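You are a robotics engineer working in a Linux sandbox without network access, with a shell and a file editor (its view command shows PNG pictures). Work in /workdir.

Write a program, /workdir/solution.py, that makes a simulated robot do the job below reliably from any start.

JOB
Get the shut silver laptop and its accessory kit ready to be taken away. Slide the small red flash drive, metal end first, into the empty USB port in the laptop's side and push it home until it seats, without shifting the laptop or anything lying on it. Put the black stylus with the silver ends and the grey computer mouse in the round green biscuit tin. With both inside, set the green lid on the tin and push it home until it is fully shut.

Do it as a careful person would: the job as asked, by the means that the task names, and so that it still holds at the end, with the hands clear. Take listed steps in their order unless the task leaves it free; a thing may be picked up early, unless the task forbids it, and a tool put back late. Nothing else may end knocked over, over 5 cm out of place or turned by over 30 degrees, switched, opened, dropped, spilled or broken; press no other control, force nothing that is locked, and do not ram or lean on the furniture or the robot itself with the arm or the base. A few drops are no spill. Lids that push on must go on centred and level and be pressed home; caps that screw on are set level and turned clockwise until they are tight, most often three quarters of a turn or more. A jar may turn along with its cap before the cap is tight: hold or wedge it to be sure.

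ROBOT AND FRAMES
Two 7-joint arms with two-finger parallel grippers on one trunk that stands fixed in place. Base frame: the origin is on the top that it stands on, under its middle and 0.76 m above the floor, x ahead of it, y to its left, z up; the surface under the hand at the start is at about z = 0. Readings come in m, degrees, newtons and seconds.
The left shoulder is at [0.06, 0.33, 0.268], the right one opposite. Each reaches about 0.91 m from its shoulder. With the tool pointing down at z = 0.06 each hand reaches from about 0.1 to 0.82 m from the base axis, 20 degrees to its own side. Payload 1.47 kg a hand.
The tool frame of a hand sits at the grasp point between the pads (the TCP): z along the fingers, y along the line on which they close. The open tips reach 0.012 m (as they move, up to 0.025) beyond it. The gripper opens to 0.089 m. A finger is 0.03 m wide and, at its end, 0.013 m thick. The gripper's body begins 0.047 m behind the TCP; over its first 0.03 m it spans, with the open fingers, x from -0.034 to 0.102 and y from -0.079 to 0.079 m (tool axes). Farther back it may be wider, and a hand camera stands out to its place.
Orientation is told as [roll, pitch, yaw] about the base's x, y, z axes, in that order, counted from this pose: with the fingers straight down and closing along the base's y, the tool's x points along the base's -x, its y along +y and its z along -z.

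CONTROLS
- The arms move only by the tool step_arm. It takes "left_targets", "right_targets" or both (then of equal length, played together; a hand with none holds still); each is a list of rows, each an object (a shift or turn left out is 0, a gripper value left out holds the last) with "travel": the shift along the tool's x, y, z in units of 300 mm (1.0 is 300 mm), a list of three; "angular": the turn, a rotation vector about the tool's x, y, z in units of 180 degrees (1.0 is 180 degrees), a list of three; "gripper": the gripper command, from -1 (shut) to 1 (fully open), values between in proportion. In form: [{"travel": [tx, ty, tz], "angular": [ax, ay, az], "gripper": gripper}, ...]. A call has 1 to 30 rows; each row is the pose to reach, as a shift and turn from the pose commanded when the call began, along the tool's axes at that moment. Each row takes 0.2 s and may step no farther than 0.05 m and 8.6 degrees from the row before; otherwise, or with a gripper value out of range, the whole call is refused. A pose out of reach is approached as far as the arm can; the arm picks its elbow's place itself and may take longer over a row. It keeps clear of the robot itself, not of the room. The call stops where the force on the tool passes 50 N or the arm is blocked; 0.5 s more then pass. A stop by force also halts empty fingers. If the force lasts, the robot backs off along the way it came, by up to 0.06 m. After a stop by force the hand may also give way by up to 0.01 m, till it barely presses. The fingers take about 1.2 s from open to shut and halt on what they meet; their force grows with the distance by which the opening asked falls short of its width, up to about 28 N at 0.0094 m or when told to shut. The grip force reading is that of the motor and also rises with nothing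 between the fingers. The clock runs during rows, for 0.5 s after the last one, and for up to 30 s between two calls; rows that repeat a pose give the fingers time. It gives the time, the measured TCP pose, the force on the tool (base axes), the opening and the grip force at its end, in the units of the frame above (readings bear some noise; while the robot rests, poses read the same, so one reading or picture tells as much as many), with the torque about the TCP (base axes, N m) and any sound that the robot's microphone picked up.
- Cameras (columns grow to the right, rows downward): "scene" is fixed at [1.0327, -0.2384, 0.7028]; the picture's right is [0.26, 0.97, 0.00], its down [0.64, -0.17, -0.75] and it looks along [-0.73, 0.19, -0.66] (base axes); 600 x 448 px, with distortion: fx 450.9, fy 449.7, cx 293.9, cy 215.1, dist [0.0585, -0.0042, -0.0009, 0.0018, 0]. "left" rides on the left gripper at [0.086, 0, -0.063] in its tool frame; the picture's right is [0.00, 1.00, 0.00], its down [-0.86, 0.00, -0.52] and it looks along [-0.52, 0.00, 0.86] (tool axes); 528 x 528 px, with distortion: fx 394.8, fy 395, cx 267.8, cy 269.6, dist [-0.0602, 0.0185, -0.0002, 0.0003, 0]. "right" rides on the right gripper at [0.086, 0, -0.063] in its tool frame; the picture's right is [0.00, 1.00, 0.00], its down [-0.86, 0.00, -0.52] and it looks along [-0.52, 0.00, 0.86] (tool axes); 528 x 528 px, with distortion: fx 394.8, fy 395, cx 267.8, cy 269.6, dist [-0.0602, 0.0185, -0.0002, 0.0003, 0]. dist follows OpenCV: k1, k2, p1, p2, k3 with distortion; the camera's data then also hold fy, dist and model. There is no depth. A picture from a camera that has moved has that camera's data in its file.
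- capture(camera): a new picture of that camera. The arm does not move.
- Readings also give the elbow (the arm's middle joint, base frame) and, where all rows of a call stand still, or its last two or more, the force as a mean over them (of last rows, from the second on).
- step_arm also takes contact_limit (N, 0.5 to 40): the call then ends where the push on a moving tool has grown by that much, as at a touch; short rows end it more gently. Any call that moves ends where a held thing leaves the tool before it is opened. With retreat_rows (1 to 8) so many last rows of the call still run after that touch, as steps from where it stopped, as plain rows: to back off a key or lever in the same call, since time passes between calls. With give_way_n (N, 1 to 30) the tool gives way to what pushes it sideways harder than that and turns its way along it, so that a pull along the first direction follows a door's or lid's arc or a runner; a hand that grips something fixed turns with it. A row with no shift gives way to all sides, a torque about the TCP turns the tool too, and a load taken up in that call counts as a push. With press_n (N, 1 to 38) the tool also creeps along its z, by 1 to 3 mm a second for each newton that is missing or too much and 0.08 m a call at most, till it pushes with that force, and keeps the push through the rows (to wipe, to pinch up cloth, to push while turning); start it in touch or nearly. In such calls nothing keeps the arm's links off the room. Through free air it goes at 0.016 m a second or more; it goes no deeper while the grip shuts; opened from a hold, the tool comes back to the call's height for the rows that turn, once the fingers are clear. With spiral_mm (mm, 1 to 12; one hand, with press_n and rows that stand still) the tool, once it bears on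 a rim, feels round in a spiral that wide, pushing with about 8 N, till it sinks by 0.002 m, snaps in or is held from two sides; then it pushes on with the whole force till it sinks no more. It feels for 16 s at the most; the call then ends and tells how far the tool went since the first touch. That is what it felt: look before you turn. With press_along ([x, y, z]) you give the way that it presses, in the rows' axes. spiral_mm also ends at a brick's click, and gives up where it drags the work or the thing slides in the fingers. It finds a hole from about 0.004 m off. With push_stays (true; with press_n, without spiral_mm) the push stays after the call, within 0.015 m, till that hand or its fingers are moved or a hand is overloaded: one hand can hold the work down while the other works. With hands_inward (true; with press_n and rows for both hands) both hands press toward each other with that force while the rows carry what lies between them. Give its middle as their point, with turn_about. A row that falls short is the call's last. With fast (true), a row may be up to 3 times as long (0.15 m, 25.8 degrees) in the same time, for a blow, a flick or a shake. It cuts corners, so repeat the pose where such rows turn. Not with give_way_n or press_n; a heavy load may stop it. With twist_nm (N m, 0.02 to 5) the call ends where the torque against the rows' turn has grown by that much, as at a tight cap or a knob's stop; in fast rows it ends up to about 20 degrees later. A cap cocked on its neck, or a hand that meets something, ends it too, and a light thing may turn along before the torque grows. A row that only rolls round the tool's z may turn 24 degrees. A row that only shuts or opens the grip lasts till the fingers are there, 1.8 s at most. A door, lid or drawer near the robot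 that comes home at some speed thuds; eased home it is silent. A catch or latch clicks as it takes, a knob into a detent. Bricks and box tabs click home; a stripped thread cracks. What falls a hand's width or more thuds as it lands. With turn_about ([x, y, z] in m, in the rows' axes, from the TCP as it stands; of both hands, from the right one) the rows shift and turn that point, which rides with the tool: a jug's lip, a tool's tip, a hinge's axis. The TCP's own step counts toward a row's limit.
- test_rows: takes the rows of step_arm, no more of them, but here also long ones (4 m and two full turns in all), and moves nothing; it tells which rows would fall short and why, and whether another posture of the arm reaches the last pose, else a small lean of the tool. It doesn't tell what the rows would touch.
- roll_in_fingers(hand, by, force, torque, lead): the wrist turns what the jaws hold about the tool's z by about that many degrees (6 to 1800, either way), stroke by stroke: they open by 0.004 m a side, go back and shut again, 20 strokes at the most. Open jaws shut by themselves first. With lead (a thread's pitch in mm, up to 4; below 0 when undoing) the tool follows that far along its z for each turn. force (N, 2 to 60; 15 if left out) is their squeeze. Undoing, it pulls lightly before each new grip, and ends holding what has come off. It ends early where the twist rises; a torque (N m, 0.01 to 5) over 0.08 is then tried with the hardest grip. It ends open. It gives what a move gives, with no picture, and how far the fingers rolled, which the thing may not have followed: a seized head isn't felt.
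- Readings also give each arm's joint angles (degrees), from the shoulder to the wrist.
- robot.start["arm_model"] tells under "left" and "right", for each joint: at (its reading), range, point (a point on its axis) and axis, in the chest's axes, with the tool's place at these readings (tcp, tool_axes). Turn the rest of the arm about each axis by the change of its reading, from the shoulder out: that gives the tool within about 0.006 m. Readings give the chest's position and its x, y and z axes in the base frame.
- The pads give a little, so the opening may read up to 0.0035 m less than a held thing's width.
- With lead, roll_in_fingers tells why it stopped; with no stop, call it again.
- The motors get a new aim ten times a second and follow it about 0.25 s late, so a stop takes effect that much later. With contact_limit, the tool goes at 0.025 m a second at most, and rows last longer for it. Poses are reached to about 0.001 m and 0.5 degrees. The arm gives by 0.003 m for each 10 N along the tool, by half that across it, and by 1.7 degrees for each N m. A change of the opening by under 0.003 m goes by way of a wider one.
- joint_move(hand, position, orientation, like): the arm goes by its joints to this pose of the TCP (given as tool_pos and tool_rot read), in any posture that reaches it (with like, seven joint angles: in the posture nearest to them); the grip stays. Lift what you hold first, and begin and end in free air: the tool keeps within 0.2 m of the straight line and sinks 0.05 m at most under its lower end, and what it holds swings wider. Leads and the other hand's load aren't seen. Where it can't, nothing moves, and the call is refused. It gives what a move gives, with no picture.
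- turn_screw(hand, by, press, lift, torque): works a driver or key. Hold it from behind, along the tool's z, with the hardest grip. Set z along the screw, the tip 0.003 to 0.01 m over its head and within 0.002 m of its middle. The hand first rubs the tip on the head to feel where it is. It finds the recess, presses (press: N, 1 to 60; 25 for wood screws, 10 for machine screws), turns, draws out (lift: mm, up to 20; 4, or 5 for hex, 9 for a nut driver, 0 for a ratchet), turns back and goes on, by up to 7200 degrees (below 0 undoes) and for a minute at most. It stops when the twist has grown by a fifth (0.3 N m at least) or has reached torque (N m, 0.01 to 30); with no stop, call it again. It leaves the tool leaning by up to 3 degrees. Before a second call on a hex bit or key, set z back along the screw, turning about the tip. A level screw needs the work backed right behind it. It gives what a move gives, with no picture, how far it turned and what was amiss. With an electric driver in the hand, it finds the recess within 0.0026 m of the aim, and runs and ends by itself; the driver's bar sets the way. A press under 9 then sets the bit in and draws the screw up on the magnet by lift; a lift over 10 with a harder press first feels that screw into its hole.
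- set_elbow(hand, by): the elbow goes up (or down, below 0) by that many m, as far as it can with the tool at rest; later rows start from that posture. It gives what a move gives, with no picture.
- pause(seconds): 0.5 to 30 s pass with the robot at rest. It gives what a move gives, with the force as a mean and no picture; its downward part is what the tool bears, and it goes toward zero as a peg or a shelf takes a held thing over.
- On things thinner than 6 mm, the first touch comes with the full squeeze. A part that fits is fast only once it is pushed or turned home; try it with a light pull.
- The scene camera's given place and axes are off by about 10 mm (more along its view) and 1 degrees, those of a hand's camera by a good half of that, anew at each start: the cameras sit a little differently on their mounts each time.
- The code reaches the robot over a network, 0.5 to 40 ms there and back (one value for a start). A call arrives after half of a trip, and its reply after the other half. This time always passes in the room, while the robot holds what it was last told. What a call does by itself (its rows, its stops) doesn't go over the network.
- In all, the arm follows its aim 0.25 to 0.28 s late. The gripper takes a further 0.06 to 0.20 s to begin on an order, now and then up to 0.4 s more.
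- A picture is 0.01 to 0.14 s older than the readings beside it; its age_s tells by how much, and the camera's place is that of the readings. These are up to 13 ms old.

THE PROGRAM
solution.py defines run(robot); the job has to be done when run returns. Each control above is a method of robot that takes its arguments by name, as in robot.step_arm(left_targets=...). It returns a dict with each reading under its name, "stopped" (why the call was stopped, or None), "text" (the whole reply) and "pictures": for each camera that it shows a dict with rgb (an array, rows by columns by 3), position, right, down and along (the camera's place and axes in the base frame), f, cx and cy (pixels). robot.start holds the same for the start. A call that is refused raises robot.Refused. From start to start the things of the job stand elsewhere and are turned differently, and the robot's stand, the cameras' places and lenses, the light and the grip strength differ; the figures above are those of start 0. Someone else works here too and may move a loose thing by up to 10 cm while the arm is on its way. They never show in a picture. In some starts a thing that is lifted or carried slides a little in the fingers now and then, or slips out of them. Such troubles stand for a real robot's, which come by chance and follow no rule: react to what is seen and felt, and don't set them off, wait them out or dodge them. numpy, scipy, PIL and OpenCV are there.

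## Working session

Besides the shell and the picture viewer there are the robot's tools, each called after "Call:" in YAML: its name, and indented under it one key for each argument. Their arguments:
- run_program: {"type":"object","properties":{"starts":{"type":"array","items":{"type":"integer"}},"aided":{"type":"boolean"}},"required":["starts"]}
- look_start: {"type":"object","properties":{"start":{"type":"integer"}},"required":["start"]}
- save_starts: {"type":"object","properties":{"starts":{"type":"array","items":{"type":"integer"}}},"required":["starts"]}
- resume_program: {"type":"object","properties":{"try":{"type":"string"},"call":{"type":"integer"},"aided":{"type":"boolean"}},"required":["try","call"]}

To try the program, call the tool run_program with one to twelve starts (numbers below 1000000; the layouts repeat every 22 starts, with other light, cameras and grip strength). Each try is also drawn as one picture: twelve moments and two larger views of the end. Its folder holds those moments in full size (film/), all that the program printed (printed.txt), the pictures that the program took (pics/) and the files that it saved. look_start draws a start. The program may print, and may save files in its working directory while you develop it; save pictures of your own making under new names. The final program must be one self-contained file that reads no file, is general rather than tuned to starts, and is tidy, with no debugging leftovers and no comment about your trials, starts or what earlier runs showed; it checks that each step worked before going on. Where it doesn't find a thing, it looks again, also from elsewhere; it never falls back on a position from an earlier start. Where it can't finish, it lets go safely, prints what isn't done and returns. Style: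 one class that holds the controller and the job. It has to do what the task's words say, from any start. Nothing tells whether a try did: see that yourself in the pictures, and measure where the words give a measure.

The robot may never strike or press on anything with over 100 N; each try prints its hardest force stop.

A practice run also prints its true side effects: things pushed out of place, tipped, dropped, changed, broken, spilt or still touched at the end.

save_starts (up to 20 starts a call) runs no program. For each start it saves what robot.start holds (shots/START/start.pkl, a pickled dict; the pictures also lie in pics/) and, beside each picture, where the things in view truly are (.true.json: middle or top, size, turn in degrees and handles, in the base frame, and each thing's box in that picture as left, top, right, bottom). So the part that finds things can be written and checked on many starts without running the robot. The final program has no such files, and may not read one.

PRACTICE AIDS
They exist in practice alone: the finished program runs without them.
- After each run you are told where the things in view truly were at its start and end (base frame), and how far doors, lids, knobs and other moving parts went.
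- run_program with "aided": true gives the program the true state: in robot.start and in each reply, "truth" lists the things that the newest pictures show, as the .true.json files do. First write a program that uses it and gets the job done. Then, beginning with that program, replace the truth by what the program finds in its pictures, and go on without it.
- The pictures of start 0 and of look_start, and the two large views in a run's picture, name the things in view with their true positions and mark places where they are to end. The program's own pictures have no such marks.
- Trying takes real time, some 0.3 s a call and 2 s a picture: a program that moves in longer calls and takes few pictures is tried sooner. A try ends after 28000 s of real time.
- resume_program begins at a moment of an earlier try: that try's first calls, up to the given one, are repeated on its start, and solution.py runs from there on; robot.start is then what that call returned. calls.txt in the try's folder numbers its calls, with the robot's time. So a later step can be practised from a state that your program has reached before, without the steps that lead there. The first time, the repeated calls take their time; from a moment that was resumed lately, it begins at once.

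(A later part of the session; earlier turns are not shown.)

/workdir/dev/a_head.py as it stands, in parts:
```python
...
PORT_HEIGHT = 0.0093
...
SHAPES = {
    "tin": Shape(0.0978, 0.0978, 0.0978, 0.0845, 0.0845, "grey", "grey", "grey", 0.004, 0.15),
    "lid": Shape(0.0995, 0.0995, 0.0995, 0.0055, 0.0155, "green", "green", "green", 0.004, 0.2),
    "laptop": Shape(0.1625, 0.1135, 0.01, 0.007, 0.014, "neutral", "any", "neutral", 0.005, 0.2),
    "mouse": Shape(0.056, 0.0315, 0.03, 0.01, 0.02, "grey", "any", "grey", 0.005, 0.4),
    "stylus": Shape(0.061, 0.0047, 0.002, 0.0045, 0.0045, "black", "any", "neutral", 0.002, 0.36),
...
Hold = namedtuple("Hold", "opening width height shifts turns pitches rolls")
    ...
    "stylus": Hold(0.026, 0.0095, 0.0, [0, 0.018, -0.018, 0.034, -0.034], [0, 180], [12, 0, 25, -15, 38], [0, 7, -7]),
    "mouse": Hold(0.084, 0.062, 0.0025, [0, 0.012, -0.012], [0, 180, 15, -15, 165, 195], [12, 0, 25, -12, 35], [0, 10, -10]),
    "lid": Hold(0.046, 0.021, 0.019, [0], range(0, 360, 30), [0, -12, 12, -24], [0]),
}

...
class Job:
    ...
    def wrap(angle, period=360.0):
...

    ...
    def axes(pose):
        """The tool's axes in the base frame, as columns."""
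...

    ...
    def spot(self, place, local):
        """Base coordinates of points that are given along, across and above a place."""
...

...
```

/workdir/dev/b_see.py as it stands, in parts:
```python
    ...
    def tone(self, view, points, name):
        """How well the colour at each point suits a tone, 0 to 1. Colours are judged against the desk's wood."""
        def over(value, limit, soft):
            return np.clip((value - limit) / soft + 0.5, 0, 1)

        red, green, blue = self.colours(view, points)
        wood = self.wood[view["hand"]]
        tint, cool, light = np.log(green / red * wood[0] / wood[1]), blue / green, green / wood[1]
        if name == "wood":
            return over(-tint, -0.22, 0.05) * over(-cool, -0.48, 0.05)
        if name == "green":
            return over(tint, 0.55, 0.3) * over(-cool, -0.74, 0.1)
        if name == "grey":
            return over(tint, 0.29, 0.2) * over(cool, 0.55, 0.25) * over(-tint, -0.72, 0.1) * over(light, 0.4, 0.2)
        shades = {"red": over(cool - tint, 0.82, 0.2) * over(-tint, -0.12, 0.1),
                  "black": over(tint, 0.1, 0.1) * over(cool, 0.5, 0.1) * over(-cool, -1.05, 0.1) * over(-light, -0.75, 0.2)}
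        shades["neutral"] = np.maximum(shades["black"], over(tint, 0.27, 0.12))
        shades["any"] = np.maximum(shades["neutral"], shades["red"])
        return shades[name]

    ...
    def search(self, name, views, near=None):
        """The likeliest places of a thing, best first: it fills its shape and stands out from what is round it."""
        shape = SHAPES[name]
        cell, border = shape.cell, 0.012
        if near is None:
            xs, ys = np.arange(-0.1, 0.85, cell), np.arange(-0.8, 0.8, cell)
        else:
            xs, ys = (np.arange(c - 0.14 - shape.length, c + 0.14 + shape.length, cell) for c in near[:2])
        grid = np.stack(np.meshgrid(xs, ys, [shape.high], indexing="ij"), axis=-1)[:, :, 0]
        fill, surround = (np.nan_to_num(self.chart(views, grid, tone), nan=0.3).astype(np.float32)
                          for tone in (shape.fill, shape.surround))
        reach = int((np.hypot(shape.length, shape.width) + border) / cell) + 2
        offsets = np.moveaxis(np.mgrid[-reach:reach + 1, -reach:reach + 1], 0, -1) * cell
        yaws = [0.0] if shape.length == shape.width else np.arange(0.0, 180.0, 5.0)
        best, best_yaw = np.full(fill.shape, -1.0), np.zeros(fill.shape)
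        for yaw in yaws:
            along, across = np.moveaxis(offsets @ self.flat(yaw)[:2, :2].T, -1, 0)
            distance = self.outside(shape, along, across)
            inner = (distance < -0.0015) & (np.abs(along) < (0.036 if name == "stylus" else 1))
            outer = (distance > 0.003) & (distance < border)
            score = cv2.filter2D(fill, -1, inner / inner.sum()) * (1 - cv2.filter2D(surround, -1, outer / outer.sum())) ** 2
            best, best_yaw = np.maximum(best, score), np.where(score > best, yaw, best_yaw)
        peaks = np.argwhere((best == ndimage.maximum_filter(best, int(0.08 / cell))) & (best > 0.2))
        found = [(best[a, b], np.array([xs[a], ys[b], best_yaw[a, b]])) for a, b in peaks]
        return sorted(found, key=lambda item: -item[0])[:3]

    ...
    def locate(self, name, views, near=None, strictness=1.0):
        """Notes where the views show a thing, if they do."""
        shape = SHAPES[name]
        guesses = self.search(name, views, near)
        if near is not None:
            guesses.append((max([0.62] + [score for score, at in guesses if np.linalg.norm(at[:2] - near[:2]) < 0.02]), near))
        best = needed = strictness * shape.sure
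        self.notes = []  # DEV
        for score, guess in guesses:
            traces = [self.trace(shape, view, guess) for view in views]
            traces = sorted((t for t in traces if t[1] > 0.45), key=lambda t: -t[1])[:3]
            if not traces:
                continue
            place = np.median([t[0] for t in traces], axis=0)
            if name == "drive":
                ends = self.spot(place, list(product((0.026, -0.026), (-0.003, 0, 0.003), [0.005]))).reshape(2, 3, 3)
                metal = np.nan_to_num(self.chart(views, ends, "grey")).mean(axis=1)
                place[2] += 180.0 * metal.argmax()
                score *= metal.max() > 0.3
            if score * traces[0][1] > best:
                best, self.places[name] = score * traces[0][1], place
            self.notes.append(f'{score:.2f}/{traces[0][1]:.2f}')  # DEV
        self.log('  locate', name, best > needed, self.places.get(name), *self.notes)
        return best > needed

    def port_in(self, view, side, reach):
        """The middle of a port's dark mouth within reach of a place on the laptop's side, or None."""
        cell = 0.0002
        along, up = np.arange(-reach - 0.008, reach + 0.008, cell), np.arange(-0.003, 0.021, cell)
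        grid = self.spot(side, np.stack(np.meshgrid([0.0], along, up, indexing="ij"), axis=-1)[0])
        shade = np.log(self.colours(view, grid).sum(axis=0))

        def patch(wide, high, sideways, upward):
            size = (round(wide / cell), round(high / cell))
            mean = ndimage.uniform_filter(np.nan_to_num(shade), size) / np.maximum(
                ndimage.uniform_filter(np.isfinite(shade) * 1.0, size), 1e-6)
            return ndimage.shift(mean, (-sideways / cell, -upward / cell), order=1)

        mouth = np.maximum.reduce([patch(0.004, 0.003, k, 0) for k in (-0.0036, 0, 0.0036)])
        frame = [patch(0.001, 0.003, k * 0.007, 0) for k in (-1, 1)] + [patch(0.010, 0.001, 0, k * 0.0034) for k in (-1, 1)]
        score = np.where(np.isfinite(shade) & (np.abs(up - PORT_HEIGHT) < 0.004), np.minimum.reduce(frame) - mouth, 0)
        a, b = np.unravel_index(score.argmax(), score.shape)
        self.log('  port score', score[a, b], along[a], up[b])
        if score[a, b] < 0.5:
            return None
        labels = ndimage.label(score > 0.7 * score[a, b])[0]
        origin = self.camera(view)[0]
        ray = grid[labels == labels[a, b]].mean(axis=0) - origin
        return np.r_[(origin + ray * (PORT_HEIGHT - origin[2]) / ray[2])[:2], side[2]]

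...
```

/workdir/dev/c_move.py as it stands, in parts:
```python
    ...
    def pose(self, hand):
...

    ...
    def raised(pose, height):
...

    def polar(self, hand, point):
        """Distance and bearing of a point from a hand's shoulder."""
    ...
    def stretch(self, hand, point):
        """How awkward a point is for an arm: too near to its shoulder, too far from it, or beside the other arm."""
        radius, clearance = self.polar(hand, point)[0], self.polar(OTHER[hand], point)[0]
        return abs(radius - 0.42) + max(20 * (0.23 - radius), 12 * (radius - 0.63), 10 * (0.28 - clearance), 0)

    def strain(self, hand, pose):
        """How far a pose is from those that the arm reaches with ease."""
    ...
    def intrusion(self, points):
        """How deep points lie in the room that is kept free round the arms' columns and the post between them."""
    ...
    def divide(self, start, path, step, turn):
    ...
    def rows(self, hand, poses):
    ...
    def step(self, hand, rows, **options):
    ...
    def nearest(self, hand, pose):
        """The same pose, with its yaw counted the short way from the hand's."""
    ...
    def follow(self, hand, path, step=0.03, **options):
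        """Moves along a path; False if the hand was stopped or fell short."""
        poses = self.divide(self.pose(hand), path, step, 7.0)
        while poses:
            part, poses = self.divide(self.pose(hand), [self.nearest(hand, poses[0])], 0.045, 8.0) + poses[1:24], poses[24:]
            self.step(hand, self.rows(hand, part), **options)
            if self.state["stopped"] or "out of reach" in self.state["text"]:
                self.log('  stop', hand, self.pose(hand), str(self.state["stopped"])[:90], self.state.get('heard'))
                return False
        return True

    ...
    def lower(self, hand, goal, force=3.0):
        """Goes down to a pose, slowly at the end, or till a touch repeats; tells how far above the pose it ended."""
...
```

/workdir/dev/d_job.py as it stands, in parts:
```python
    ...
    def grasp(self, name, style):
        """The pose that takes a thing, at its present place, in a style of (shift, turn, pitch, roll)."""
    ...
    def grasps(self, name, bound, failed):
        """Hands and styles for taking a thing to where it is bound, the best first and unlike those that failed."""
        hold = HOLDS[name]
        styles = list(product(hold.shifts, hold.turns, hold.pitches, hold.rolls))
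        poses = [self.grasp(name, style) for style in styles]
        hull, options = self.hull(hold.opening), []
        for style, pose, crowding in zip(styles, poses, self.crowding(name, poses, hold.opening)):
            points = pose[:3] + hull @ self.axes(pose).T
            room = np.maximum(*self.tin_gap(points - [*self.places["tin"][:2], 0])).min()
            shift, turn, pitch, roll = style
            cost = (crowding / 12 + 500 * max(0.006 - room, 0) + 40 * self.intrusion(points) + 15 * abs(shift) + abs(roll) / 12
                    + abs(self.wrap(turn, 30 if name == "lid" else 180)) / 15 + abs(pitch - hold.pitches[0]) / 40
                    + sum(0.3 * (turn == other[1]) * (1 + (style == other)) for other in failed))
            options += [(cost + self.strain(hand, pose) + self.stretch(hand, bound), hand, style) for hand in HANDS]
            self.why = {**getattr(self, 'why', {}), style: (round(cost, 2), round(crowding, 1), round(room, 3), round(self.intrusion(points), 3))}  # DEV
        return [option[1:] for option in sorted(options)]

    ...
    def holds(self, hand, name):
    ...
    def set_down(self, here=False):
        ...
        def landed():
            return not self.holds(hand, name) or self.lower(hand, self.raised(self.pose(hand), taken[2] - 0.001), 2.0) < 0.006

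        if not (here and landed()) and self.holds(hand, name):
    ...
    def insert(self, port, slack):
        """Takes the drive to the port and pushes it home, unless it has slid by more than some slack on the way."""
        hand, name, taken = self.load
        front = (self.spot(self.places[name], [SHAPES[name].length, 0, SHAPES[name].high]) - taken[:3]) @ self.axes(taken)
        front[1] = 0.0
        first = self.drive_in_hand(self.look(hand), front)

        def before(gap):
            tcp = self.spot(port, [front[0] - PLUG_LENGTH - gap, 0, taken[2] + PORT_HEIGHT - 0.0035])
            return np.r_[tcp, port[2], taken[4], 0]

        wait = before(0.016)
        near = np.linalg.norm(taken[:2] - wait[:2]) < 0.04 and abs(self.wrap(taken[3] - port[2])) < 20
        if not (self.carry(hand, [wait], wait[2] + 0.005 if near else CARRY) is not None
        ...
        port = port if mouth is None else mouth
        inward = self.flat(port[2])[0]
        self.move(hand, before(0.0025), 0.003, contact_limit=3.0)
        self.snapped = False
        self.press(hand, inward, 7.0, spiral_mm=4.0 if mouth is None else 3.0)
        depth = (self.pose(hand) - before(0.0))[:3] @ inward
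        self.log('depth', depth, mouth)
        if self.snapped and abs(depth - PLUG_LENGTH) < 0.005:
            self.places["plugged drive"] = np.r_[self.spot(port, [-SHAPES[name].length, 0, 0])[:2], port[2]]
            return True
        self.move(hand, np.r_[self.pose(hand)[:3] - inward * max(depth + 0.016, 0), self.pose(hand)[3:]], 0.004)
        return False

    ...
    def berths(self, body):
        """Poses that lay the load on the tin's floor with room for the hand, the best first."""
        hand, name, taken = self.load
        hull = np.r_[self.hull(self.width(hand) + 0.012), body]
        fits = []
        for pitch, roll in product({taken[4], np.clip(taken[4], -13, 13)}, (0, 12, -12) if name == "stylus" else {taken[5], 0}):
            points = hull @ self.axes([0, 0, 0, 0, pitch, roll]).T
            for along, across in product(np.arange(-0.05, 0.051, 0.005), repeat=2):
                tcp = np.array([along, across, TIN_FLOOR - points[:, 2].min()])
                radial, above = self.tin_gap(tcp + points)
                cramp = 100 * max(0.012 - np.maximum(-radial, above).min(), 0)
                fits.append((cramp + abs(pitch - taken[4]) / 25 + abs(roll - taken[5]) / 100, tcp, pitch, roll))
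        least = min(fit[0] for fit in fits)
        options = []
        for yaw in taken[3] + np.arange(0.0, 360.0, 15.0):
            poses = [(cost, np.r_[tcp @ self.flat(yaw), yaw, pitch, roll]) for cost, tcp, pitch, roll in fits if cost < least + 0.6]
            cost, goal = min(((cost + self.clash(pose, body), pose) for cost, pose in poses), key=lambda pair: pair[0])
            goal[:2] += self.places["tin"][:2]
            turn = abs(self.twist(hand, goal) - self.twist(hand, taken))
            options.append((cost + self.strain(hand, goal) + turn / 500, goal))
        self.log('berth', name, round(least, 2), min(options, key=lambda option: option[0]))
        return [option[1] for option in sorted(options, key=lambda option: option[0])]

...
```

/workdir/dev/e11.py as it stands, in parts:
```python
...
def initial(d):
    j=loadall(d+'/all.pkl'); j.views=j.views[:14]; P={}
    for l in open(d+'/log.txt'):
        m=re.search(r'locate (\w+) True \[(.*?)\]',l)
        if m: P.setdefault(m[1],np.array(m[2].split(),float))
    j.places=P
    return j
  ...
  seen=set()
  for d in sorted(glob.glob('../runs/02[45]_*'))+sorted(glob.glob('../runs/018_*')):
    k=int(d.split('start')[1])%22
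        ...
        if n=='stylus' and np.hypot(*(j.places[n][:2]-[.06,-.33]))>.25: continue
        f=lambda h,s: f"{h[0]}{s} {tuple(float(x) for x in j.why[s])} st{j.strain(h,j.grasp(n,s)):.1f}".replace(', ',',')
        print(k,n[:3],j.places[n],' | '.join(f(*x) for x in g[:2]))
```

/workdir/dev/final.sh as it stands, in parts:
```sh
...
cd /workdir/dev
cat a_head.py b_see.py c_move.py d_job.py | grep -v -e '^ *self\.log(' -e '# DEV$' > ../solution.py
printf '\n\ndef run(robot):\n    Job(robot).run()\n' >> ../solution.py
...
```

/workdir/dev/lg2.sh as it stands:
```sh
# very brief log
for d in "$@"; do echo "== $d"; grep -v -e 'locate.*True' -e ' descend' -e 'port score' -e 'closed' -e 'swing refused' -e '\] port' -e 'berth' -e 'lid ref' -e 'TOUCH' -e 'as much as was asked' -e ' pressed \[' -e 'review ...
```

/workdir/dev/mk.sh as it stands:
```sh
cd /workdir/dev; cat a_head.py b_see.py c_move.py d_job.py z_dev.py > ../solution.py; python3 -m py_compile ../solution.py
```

```bash
cd /workdir/dev; python3 - <<'EOF'
def sub(f,a,b):
    s=open(f).read(); assert s.count(a)==1,(f,a,s.count(a)); open(f,'w').write(s.replace(a,b))
sub('a_head.py','''    "mouse": Hold(0.084, 0.062, 0.0025, [0, 0.012, -0.012], [0, 180, 15, -15, 165, 195], [12, 0, 25, -12, 35], [0, 10, -10]),
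''','''    "mouse": Hold(0.084, 0.062, 0.0025, [0, 0.012, -0.012], [0, 180, 15, -15, 165, 195], [12, 0, 25, -12, 35],
                  [0, 10, -10]),
''')
sub('b_see.py','''        shades = {"red": over(cool - tint, 0.82, 0.2) * over(-tint, -0.12, 0.1),
                  "black": over(tint, 0.1, 0.1) * over(cool, 0.5, 0.1) * over(-cool, -1.05, 0.1) * over(-light, -0.75, 0.2)}
''','''        shades = {
            "red": over(cool - tint, 0.82, 0.2) * over(-tint, -0.12, 0.1),
            "black": over(tint, 0.1, 0.1) * over(cool, 0.5, 0.1) * over(-cool, -1.05, 0.1) * over(-light, -0.75, 0.2),
        }
''')
sub('b_see.py','''            score = cv2.filter2D(fill, -1, inner / inner.sum()) * (1 - cv2.filter2D(surround, -1, outer / outer.sum())) ** 2
''','''            apart = 1 - cv2.filter2D(surround, -1, outer / outer.sum())
            score = cv2.filter2D(fill, -1, inner / inner.sum()) * apart ** 2
''')
sub('b_see.py','''            guesses.append((max([0.62] + [score for score, at in guesses if np.linalg.norm(at[:2] - near[:2]) < 0.02]), near))
''','''            scores = [score for score, at in guesses if np.linalg.norm(at[:2] - near[:2]) < 0.02]
            guesses.append((max([0.62] + scores), near))
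''')
sub('b_see.py','''        frame = [patch(0.001, 0.003, k * 0.007, 0) for k in (-1, 1)] + [patch(0.010, 0.001, 0, k * 0.0034) for k in (-1, 1)]
        score = np.where(np.isfinite(shade) & (np.abs(up - PORT_HEIGHT) < 0.004), np.minimum.reduce(frame) - mouth, 0)
''','''        frame = np.minimum.reduce([patch(0.001, 0.003, k, 0) for k in (-0.007, 0.007)]
                                  + [patch(0.010, 0.001, 0, k) for k in (-0.0034, 0.0034)])
        score = np.where(np.isfinite(shade) & (np.abs(up - PORT_HEIGHT) < 0.004), frame - mouth, 0)
''')
sub('c_move.py','''            part, poses = self.divide(self.pose(hand), [self.nearest(hand, poses[0])], 0.045, 8.0) + poses[1:24], poses[24:]
            self.step(hand, self.rows(hand, part), **options)
''','''            lead_in = self.divide(self.pose(hand), [self.nearest(hand, poses[0])], 0.045, 8.0)
            self.step(hand, self.rows(hand, lead_in + poses[1:24]), **options)
            poses = poses[24:]
''')
sub('d_job.py','''            cost = (crowding / 12 + 500 * max(0.006 - room, 0) + 40 * self.intrusion(points) + 15 * abs(shift) + abs(roll) / 12
                    + abs(self.wrap(turn, 30 if name == "lid" else 180)) / 15 + abs(pitch - hold.pitches[0]) / 40
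''','''            cost = (crowding / 12 + 500 * max(0.006 - room, 0) + 40 * self.intrusion(points)
                    + 15 * abs(shift) + abs(self.wrap(turn, 30 if name == "lid" else 180)) / 15
                    + abs(pitch - hold.pitches[0]) / 40 + abs(roll) / 12
''')
sub('d_job.py','''            return not self.holds(hand, name) or self.lower(hand, self.raised(self.pose(hand), taken[2] - 0.001), 2.0) < 0.006
''','''            desk = self.raised(self.pose(hand), taken[2] - 0.001)
            return not self.holds(hand, name) or self.lower(hand, desk, 2.0) < 0.006
''')
sub('d_job.py','''        front = (self.spot(self.places[name], [SHAPES[name].length, 0, SHAPES[name].high]) - taken[:3]) @ self.axes(taken)
        front[1] = 0.0
''','''        shape = SHAPES[name]
        front = (self.spot(self.places[name], [shape.length, 0, shape.high]) - taken[:3]) @ self.axes(taken) * [1, 0, 1]
''')
sub('d_job.py','''self.spot(port, [-SHAPES[name].length, 0, 0])[:2], port[2]]''','''self.spot(port, [-shape.length, 0, 0])[:2], port[2]]''')
sub('d_job.py','''        fits = []
        for pitch, roll in product({taken[4], np.clip(taken[4], -13, 13)}, (0, 12, -12) if name == "stylus" else {taken[5], 0}):
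''','''        rolls = (0, 12, -12) if name == "stylus" else {taken[5], 0}
        fits = []
        for pitch, roll in product({taken[4], np.clip(taken[4], -13, 13)}, rolls):
''')
sub('d_job.py','''        least = min(fit[0] for fit in fits)
        options = []
''','''        least = min(fit[0] for fit in fits)
        fits = [fit for fit in fits if fit[0] < least + 0.6]
        options = []
''')
sub('d_job.py',''' for cost, tcp, pitch, roll in fits if cost < least + 0.6]''',''' for cost, tcp, pitch, roll in fits]''')
EOF
cat a_head.py b_see.py c_move.py d_job.py | grep -v -e '^ *self\.log(' -e '# DEV$' | awk 'length>120 {print length": "$0}'
cat > e13.py <<'EOF'
from off import *
from e11 import initial
new=Job.stretch
def old(self,hand,point):
    radius = self.polar(hand, point)[0]
    return abs(radius - 0.42) + max(20 * (0.23 - radius), 12 * (radius - 0.63), 0)
seen=set()
for d in sorted(glob.glob('../runs/02[458]_*'))+sorted(glob.glob('../runs/018_*')):
    k=int(d.split('start')[1])%22
    if k in seen: continue
    seen.add(k); j=initial(d)
    for n in ('mouse','stylus','lid'):
        out=[]
        for fn in (old,new):
            Job.stretch=fn
            g=j.grasps(n,j.places['tin'],[])
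            h,s=g[0]
            out.append(f"{h[0]}{s} {tuple(float(x) for x in j.why[s])} st{j.strain(h,j.grasp(n,s)):.1f}".replace(', ',','))
        if out[0].split(' st')[0]!=out[1].split(' st')[0]: print(k,n[:3],j.places[n],' -> '.join(out))
print(sorted(seen))
EOF
python3 e13.py
```

```text
12 lid [ 0.28  0.11 -0.  ] l(0,150,0,0) (0.0,0.0,0.107,0.0) st0.1 -> r(0,240,0,0) (0.0,0.0,0.105,0.0) st0.1
15 mou [ 0.06 -0.17 82.81] l(0,180,0,10) (3.96,33.0,0.041,0.002) st0.7 -> r(0,180,0,10) (3.96,33.0,0.041,0.002) st1.5
15 lid [ 0.23  0.26 -0.  ] r(0,240,0,0) (0.0,0.0,0.047,0.0) st0.2 -> l(0,150,-12,0) (0.3,0.0,0.047,0.0) st0.2
3 mou [ 0.15 -0.19 36.56] l(-0.012,180,0,0) (1.69,5.7,0.01,0.018) st0.2 -> r(0,165,-12,0) (1.74,1.3,0.01,0.001) st0.5
8 lid [ 0.28  0.26 -0.  ] r(0,240,0,0) (0.0,0.0,0.085,0.0) st0.2 -> l(0,150,0,0) (0.0,0.0,0.086,0.0) st0.2
14 mou [  0.14  -0.2  161.1 ] l(0,0,12,-10) (2.56,8.3,0.008,0.026) st0.1 -> r(-0.012,195,35,0) (2.58,7.6,0.007,0.005) st0.3
18 mou [ 0.1  -0.14 34.15] l(0.012,0,12,0) (1.55,16.5,0.04,0.0) st0.1 -> l(0.012,0,25,0) (1.69,14.2,0.021,0.0) st0.1
19 mou [ 0.18 -0.17 43.93] l(0,0,12,0) (0.38,4.5,0.037,0.0) st0.1 -> l(0,0,25,0) (0.57,2.9,0.021,0.0) st0.1
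20 sty [ 0.18 -0.22 60.99] l(0,0,25,0) (0.66,1.0,0.023,0.006) st0.1 -> l(0.018,0,25,0) (0.69,1.1,0.015,0.0) st0.1
21 mou [  0.03  -0.14 100.22] l(0,180,12,10) (3.83,29.6,0.139,0.013) st0.5 -> l(-0.012,0,12,-10) (4.43,32.7,0.103,0.017) st0.5
1 lid [0.28 0.11 0.  ] l(0,120,0,0) (0.0,0.0,0.081,0.0) st0.1 -> r(0,240,0,0) (0.0,0.0,0.09,0.0) st0.1
9 mou [ 0.07 -0.19 87.88] l(0,0,12,-10) (5.44,28.4,0.076,0.056) st0.1 -> r(0.012,180,-12,10) (5.28,44.0,0.054,0.0) st0.7
9 lid [ 0.23  0.31 -0.  ] r(0,270,12,0) (0.3,0.0,0.065,0.0) st0.2 -> l(0,180,-12,0) (0.3,0.0,0.091,0.0) st0.3
0 mou [ 0.08 -0.16 29.47] l(0,0,12,0) (1.66,18.1,0.044,0.004) st0.1 -> r(0.012,0,12,0) (1.77,19.1,0.035,0.0) st0.6
2 mou [ 0.09 -0.17 59.38] l(0,180,-12,10) (2.68,14.9,0.101,0.0) st0.2 -> r(0,180,-12,10) (2.68,14.9,0.101,0.0) st0.8
[0, 1, 2, 3, 4, 5, 6, 7, 8, 9, 10, 11, 12, 13, 14, 15, 16, 17, 18, 19, 20, 21]
```

```bash
cd /workdir/dev; sed -i 's/10 \* (0.28 - clearance)/12 * (0.245 - clearance)/' c_move.py; python3 e13.py; grep -H "approach mouse" ../runs/02[458]_*/log.txt | sed -e 's/np.float64//g' -e 's/..\/runs\///' -e 's/\/log.txt//' | awk '{split($1,a,"start"); split(a[2],b,":"); print b[1]%22, $0}' | sort -n | cut -c1-125
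```

```text
12 lid [ 0.28  0.11 -0.  ] l(0,150,0,0) (0.0,0.0,0.107,0.0) st0.1 -> r(0,240,0,0) (0.0,0.0,0.105,0.0) st0.1
15 mou [ 0.06 -0.17 82.81] l(0,180,0,10) (3.96,33.0,0.041,0.002) st0.7 -> l(0,0,12,-10) (4.87,34.0,0.049,0.03) st0.4
15 lid [ 0.23  0.26 -0.  ] r(0,240,0,0) (0.0,0.0,0.047,0.0) st0.2 -> l(0,150,-12,0) (0.3,0.0,0.047,0.0) st0.2
3 mou [ 0.15 -0.19 36.56] l(-0.012,180,0,0) (1.69,5.7,0.01,0.018) st0.2 -> l(0.012,0,12,0) (1.86,2.3,0.004,0.016) st0.3
8 lid [ 0.28  0.26 -0.  ] r(0,240,0,0) (0.0,0.0,0.085,0.0) st0.2 -> l(0,150,0,0) (0.0,0.0,0.086,0.0) st0.2
14 mou [  0.14  -0.2  161.1 ] l(0,0,12,-10) (2.56,8.3,0.008,0.026) st0.1 -> l(-0.012,195,35,0) (2.58,7.6,0.007,0.005) st0.3
21 mou [  0.03  -0.14 100.22] l(0,180,12,10) (3.83,29.6,0.139,0.013) st0.5 -> l(-0.012,0,12,-10) (4.43,32.7,0.103,0.017) st0.2
9 mou [ 0.07 -0.19 87.88] l(0,0,12,-10) (5.44,28.4,0.076,0.056) st0.1 -> r(0.012,180,-12,10) (5.28,44.0,0.054,0.0) st0.7
9 lid [ 0.23  0.31 -0.  ] r(0,270,12,0) (0.3,0.0,0.065,0.0) st0.2 -> l(0,180,-12,0) (0.3,0.0,0.091,0.0) st0.3
[0, 1, 2, 3, 4, 5, 6, 7, 8, 9, 10, 11, 12, 13, 14, 15, 16, 17, 18, 19, 20, 21]
0 028_start110:[246] approach mouse left (0, 0, 12, 0) ((0.16), (1.7), (0.04), (0.0)) [ 65.  -2.  18. 114.  13.  64. -70.]
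1 025_start89:[254] approach mouse right (-0.012, 180, 12, 0) ((0.65), (5.7), (0.233)) [-72. -42.  14. 143.   1.  87. 139.]
2 028_start112:[246] approach mouse left (0, 0, 35, 0) ((0.8), (2.0), (0.08), (0.001)) [ 84. -12.  -3. 133.  37.  37. -67.]
2 028_start112:[332] approach mouse left (0, 180, -12, 0) ((0.71), (1.3), (0.099), 0) [ 63.  -2.  21. 115.   9.  58. 139.]
3 024_start91:[208] approach mouse right (0, 0, 12, 0) ((0.05), (0.6), (0.007)) [  60.  -54.   -6.  150.   -1.   96. -158.]
4 025_start92:[296] approach mouse right (0, 0, 12, 0) ((0.06), (0.7), (0.16)) [ 26. -26. -15. 137. -13.  57.  28.]
4 028_start114:[270] approach mouse right (0, 0, 12, 0) ((0.06), (0.7), (0.16), 0) [ 25. -26. -14. 137. -12.  57.  27.]
5 024_start93:[273] approach mouse right (0, 180, 12, 0) ((0.0), (0.0), (0.04)) [-10. -42.  28. 145.  23.  63. -16.]
5 024_start93:[316] approach mouse right (0, 180, 12, 0) ((0.0), (0.0), (0.038)) [-12. -46.  29. 146.  26.  65. -22.]
6 024_start94:[265] approach mouse right (0, 0, 25, 0) ((0.35), (0.3), (0.177)) [ 22. -48.  23. 145.   4. 103. 148.]
7 025_start95:[256] approach mouse left (0, 0, 25, 0) ((0.95), (7.5), (0.178)) [ 89.   7.  15. 105. -29.  67.  93.]
7 025_start95:[280] approach mouse left (0, 180, 12, 0) ((1.09), (13.0), (0.134)) [  82.   -0.   12.  110.   12.   75. -115.]
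7 028_start117:[263] approach mouse left (0.012, 0, 25, 0) ((1.84), (5.6), (0.18), (0.022)) [ 82.   8.  24. 105. -31.  68.  9
7 028_start117:[320] approach mouse left (0, 0, 25, 0) ((1.37), (1.8), (0.171), (0.022)) [ 88.   4.  15. 110. -29.  62.  87.]
8 024_start96:[228] approach mouse right (0, 0, 25, 0) ((0.32), (0.0), (0.047)) [ 14. -47.  19. 145.   0. 101. 147.]
9 025_start97:[223] approach mouse left (0.012, 0, 25, 0) ((2.1), (19.2), (0.05)) [ 54. -12.  33. 130.  15.  36. -16.]
9 025_start97:[253] approach mouse right (0, 180, -12, 0) ((1.56), (11.5), (0.033)) [ 55. -52.   2. 149.  -0.  95.  -8.]
9 028_start119:[317] approach mouse left (0.012, 165, -12, 0) ((2.53), (8.5), (0.055), (0.001)) [ 60.  -3.  27. 116.   7.  55
9 028_start119:[355] approach mouse right (0.012, 180, -12, 0) ((1.37), (7.0), (0.062), 0) [ 83. -57.   2. 151.   1.  99.  -2
10 024_start98:[236] approach mouse right (0, 0, 25, 0) ((0.38), (0.7), (0.007)) [  61.  -54.   -3.  151.   13.  103. -141.]
10 024_start98:[277] approach mouse left (0, 195, 0, 10) ((2.13), (0.0), (0.008)) [ 77.  15.  -1.  90.   4.  84. 114.]
10 028_start120:[266] approach mouse left (0.012, 15, 12, 0) ((2.0), (0.1), (0.016), (0.02)) [ 69.   2.  15. 109.  11.  63. -
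11 024_start99:[228] approach mouse left (-0.012, 0, 12, 0) ((1.06), (10.5), (0.21)) [ 79.   3.  11. 108. -13.  66.  75.]
11 024_start99:[274] approach mouse left (0, 0, 12, 0) ((0.1), (1.2), (0.203)) [ 68.   3.  22. 108. -14.  66.  79.]
11 024_start99:[325] approach mouse left (0, 180, 12, 0) ((0.12), (1.4), (0.139)) [  74.   -5.    6.  115.   12.   75. -116.]
11 028_start121:[218] approach mouse left (0, 0, 12, 0) ((0.93), (0.5), (0.21), (0.022)) [ 92.   2.  -1. 109. -12.  66.  75.]
12 024_start100:[217] approach mouse right (0, 0, -12, 0) ((0.6), (0.0), (0.219)) [-75. -47.  -1. 146.  -1.  92.   1.]
12 024_start100:[246] approach mouse right (0, 180, 12, 0) ((0.0), (0.0), (0.195)) [ -33.  -56.  -29.  145.  -18.   98. -152.
12 028_start122:[229] approach mouse right (0, 0, -12, 0) ((0.6), (0.0), (0.22), 0) [-76. -47.  -1. 146.  -1.  93.   0.]
12 028_start122:[253] approach mouse right (-0.012, 180, 35, 0) ((1.02), (0.0), (0.214), (0.007)) [-107.  -36.   22.  140.   
12 028_start122:[307] approach mouse right (-0.012, 180, 35, 0) ((0.78), (0.0), (0.22), (0.001)) [-112.  -36.   26.  140.    
13 025_start101:[315] approach mouse right (0, 0, 25, 0) ((0.32), (0.0), (0.213)) [  60.  -44.  -12.  145.    1.  102. -156.]
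14 025_start102:[222] approach mouse right (0, 180, 35, 0) ((0.63), (0.6), (0.017)) [  27.  -49.   -7.  151.   19.  104. -136
14 028_start124:[233] approach mouse right (-0.012, 180, 35, 0) ((1.44), (0.0), (0.018), (0.017)) [  29.  -47.  -10.  150.   
15 024_start103:[268] approach mouse left (0.012, 0, 12, 0) ((0.37), (2.2), (0.042)) [ 77.  -8.  10. 122.   5.  54. -15.]
15 024_start103:[310] approach mouse left (0, 0, 12, 0) ((0.03), (0.4), (0.052)) [ 81.  -5.   8. 119.   3.  55.  -9.]
15 028_start125:[267] approach mouse right (0.012, 180, -12, 0) ((0.83), (0.6), (0.017), 0) [ 82. -51.   2. 148.   2.  95.   
16 025_start104:[240] approach mouse right (0, 180, 12, 0) ((0.0), (0.0), (0.023)) [ 61. -48. -16. 150. -20.  68.  42.]
17 025_start105:[228] approach mouse left (0.012, 0, 12, 0) ((0.24), (0.7), (0.035)) [ 67.  -2.  20. 115.   9.  57. -40.]
17 028_start127:[224] approach mouse left (0.012, 0, 25, 0) ((1.45), (1.2), (0.017), (0.021)) [ 79.  -8.   5. 126.  23.  44. 
18 025_start106:[253] approach mouse left (0, 0, 12, 0) ((0.03), (0.3), (0.05)) [ 73.  -4.   6. 116.  13.  64. -73.]
19 025_start107:[267] approach mouse left (0, 0, 25, 0) ((0.32), (0.0), (0.021)) [ 55.   0.  12. 114.  27.  60. -84.]
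20 025_start108:[272] approach mouse right (0, 0, 12, 0) ((0.0), (0.0), (0.197)) [ 20. -14.  -1. 126. -13.  68.  88.]
21 025_start109:[380] approach mouse left (0, 180, 12, 0) ((0.2), (2.4), (0.147)) [  79.   10.   13.   97.    2.   85. -161.]
21 028_start131:[221] approach mouse left (0, 180, 12, 0) ((0.99), (5.1), (0.147), (0.014)) [  85.    9.    7.   97.    2.   
21 028_start131:[241] approach mouse left (-0.012, 0, 12, 0) ((1.61), (7.7), (0.128), (0.02)) [109.  -7. -14. 120.  -7.  56. 
```

```bash
cd /workdir; sh dev/mk.sh; cat dev/lg3.sh
```

```text
# only what is unusual
for d in "$@"; do echo "== $d $(grep -c '\] approach' $d/log.txt) approaches"; grep -e 'left the tool' -e 'set down' -e 'False \[' -e 'False None' -e TROUBLE -e Error -e 'lid pushed' -e 'lid pressed' -e 'draw clear' -e 'in tin [a-z]* 0\.[0-8]' -e 'out of reach' -e blocked -e 'passed' $d/log.txt | sed 's/  */ /g; s/stopped in row [0-9]* ([a-z]* hand): //; s/\(\.[0-9]\{4\}\)[0-9]*/\1/g; s/; the commanded pose is now the//' | cut -c1-110; done
```

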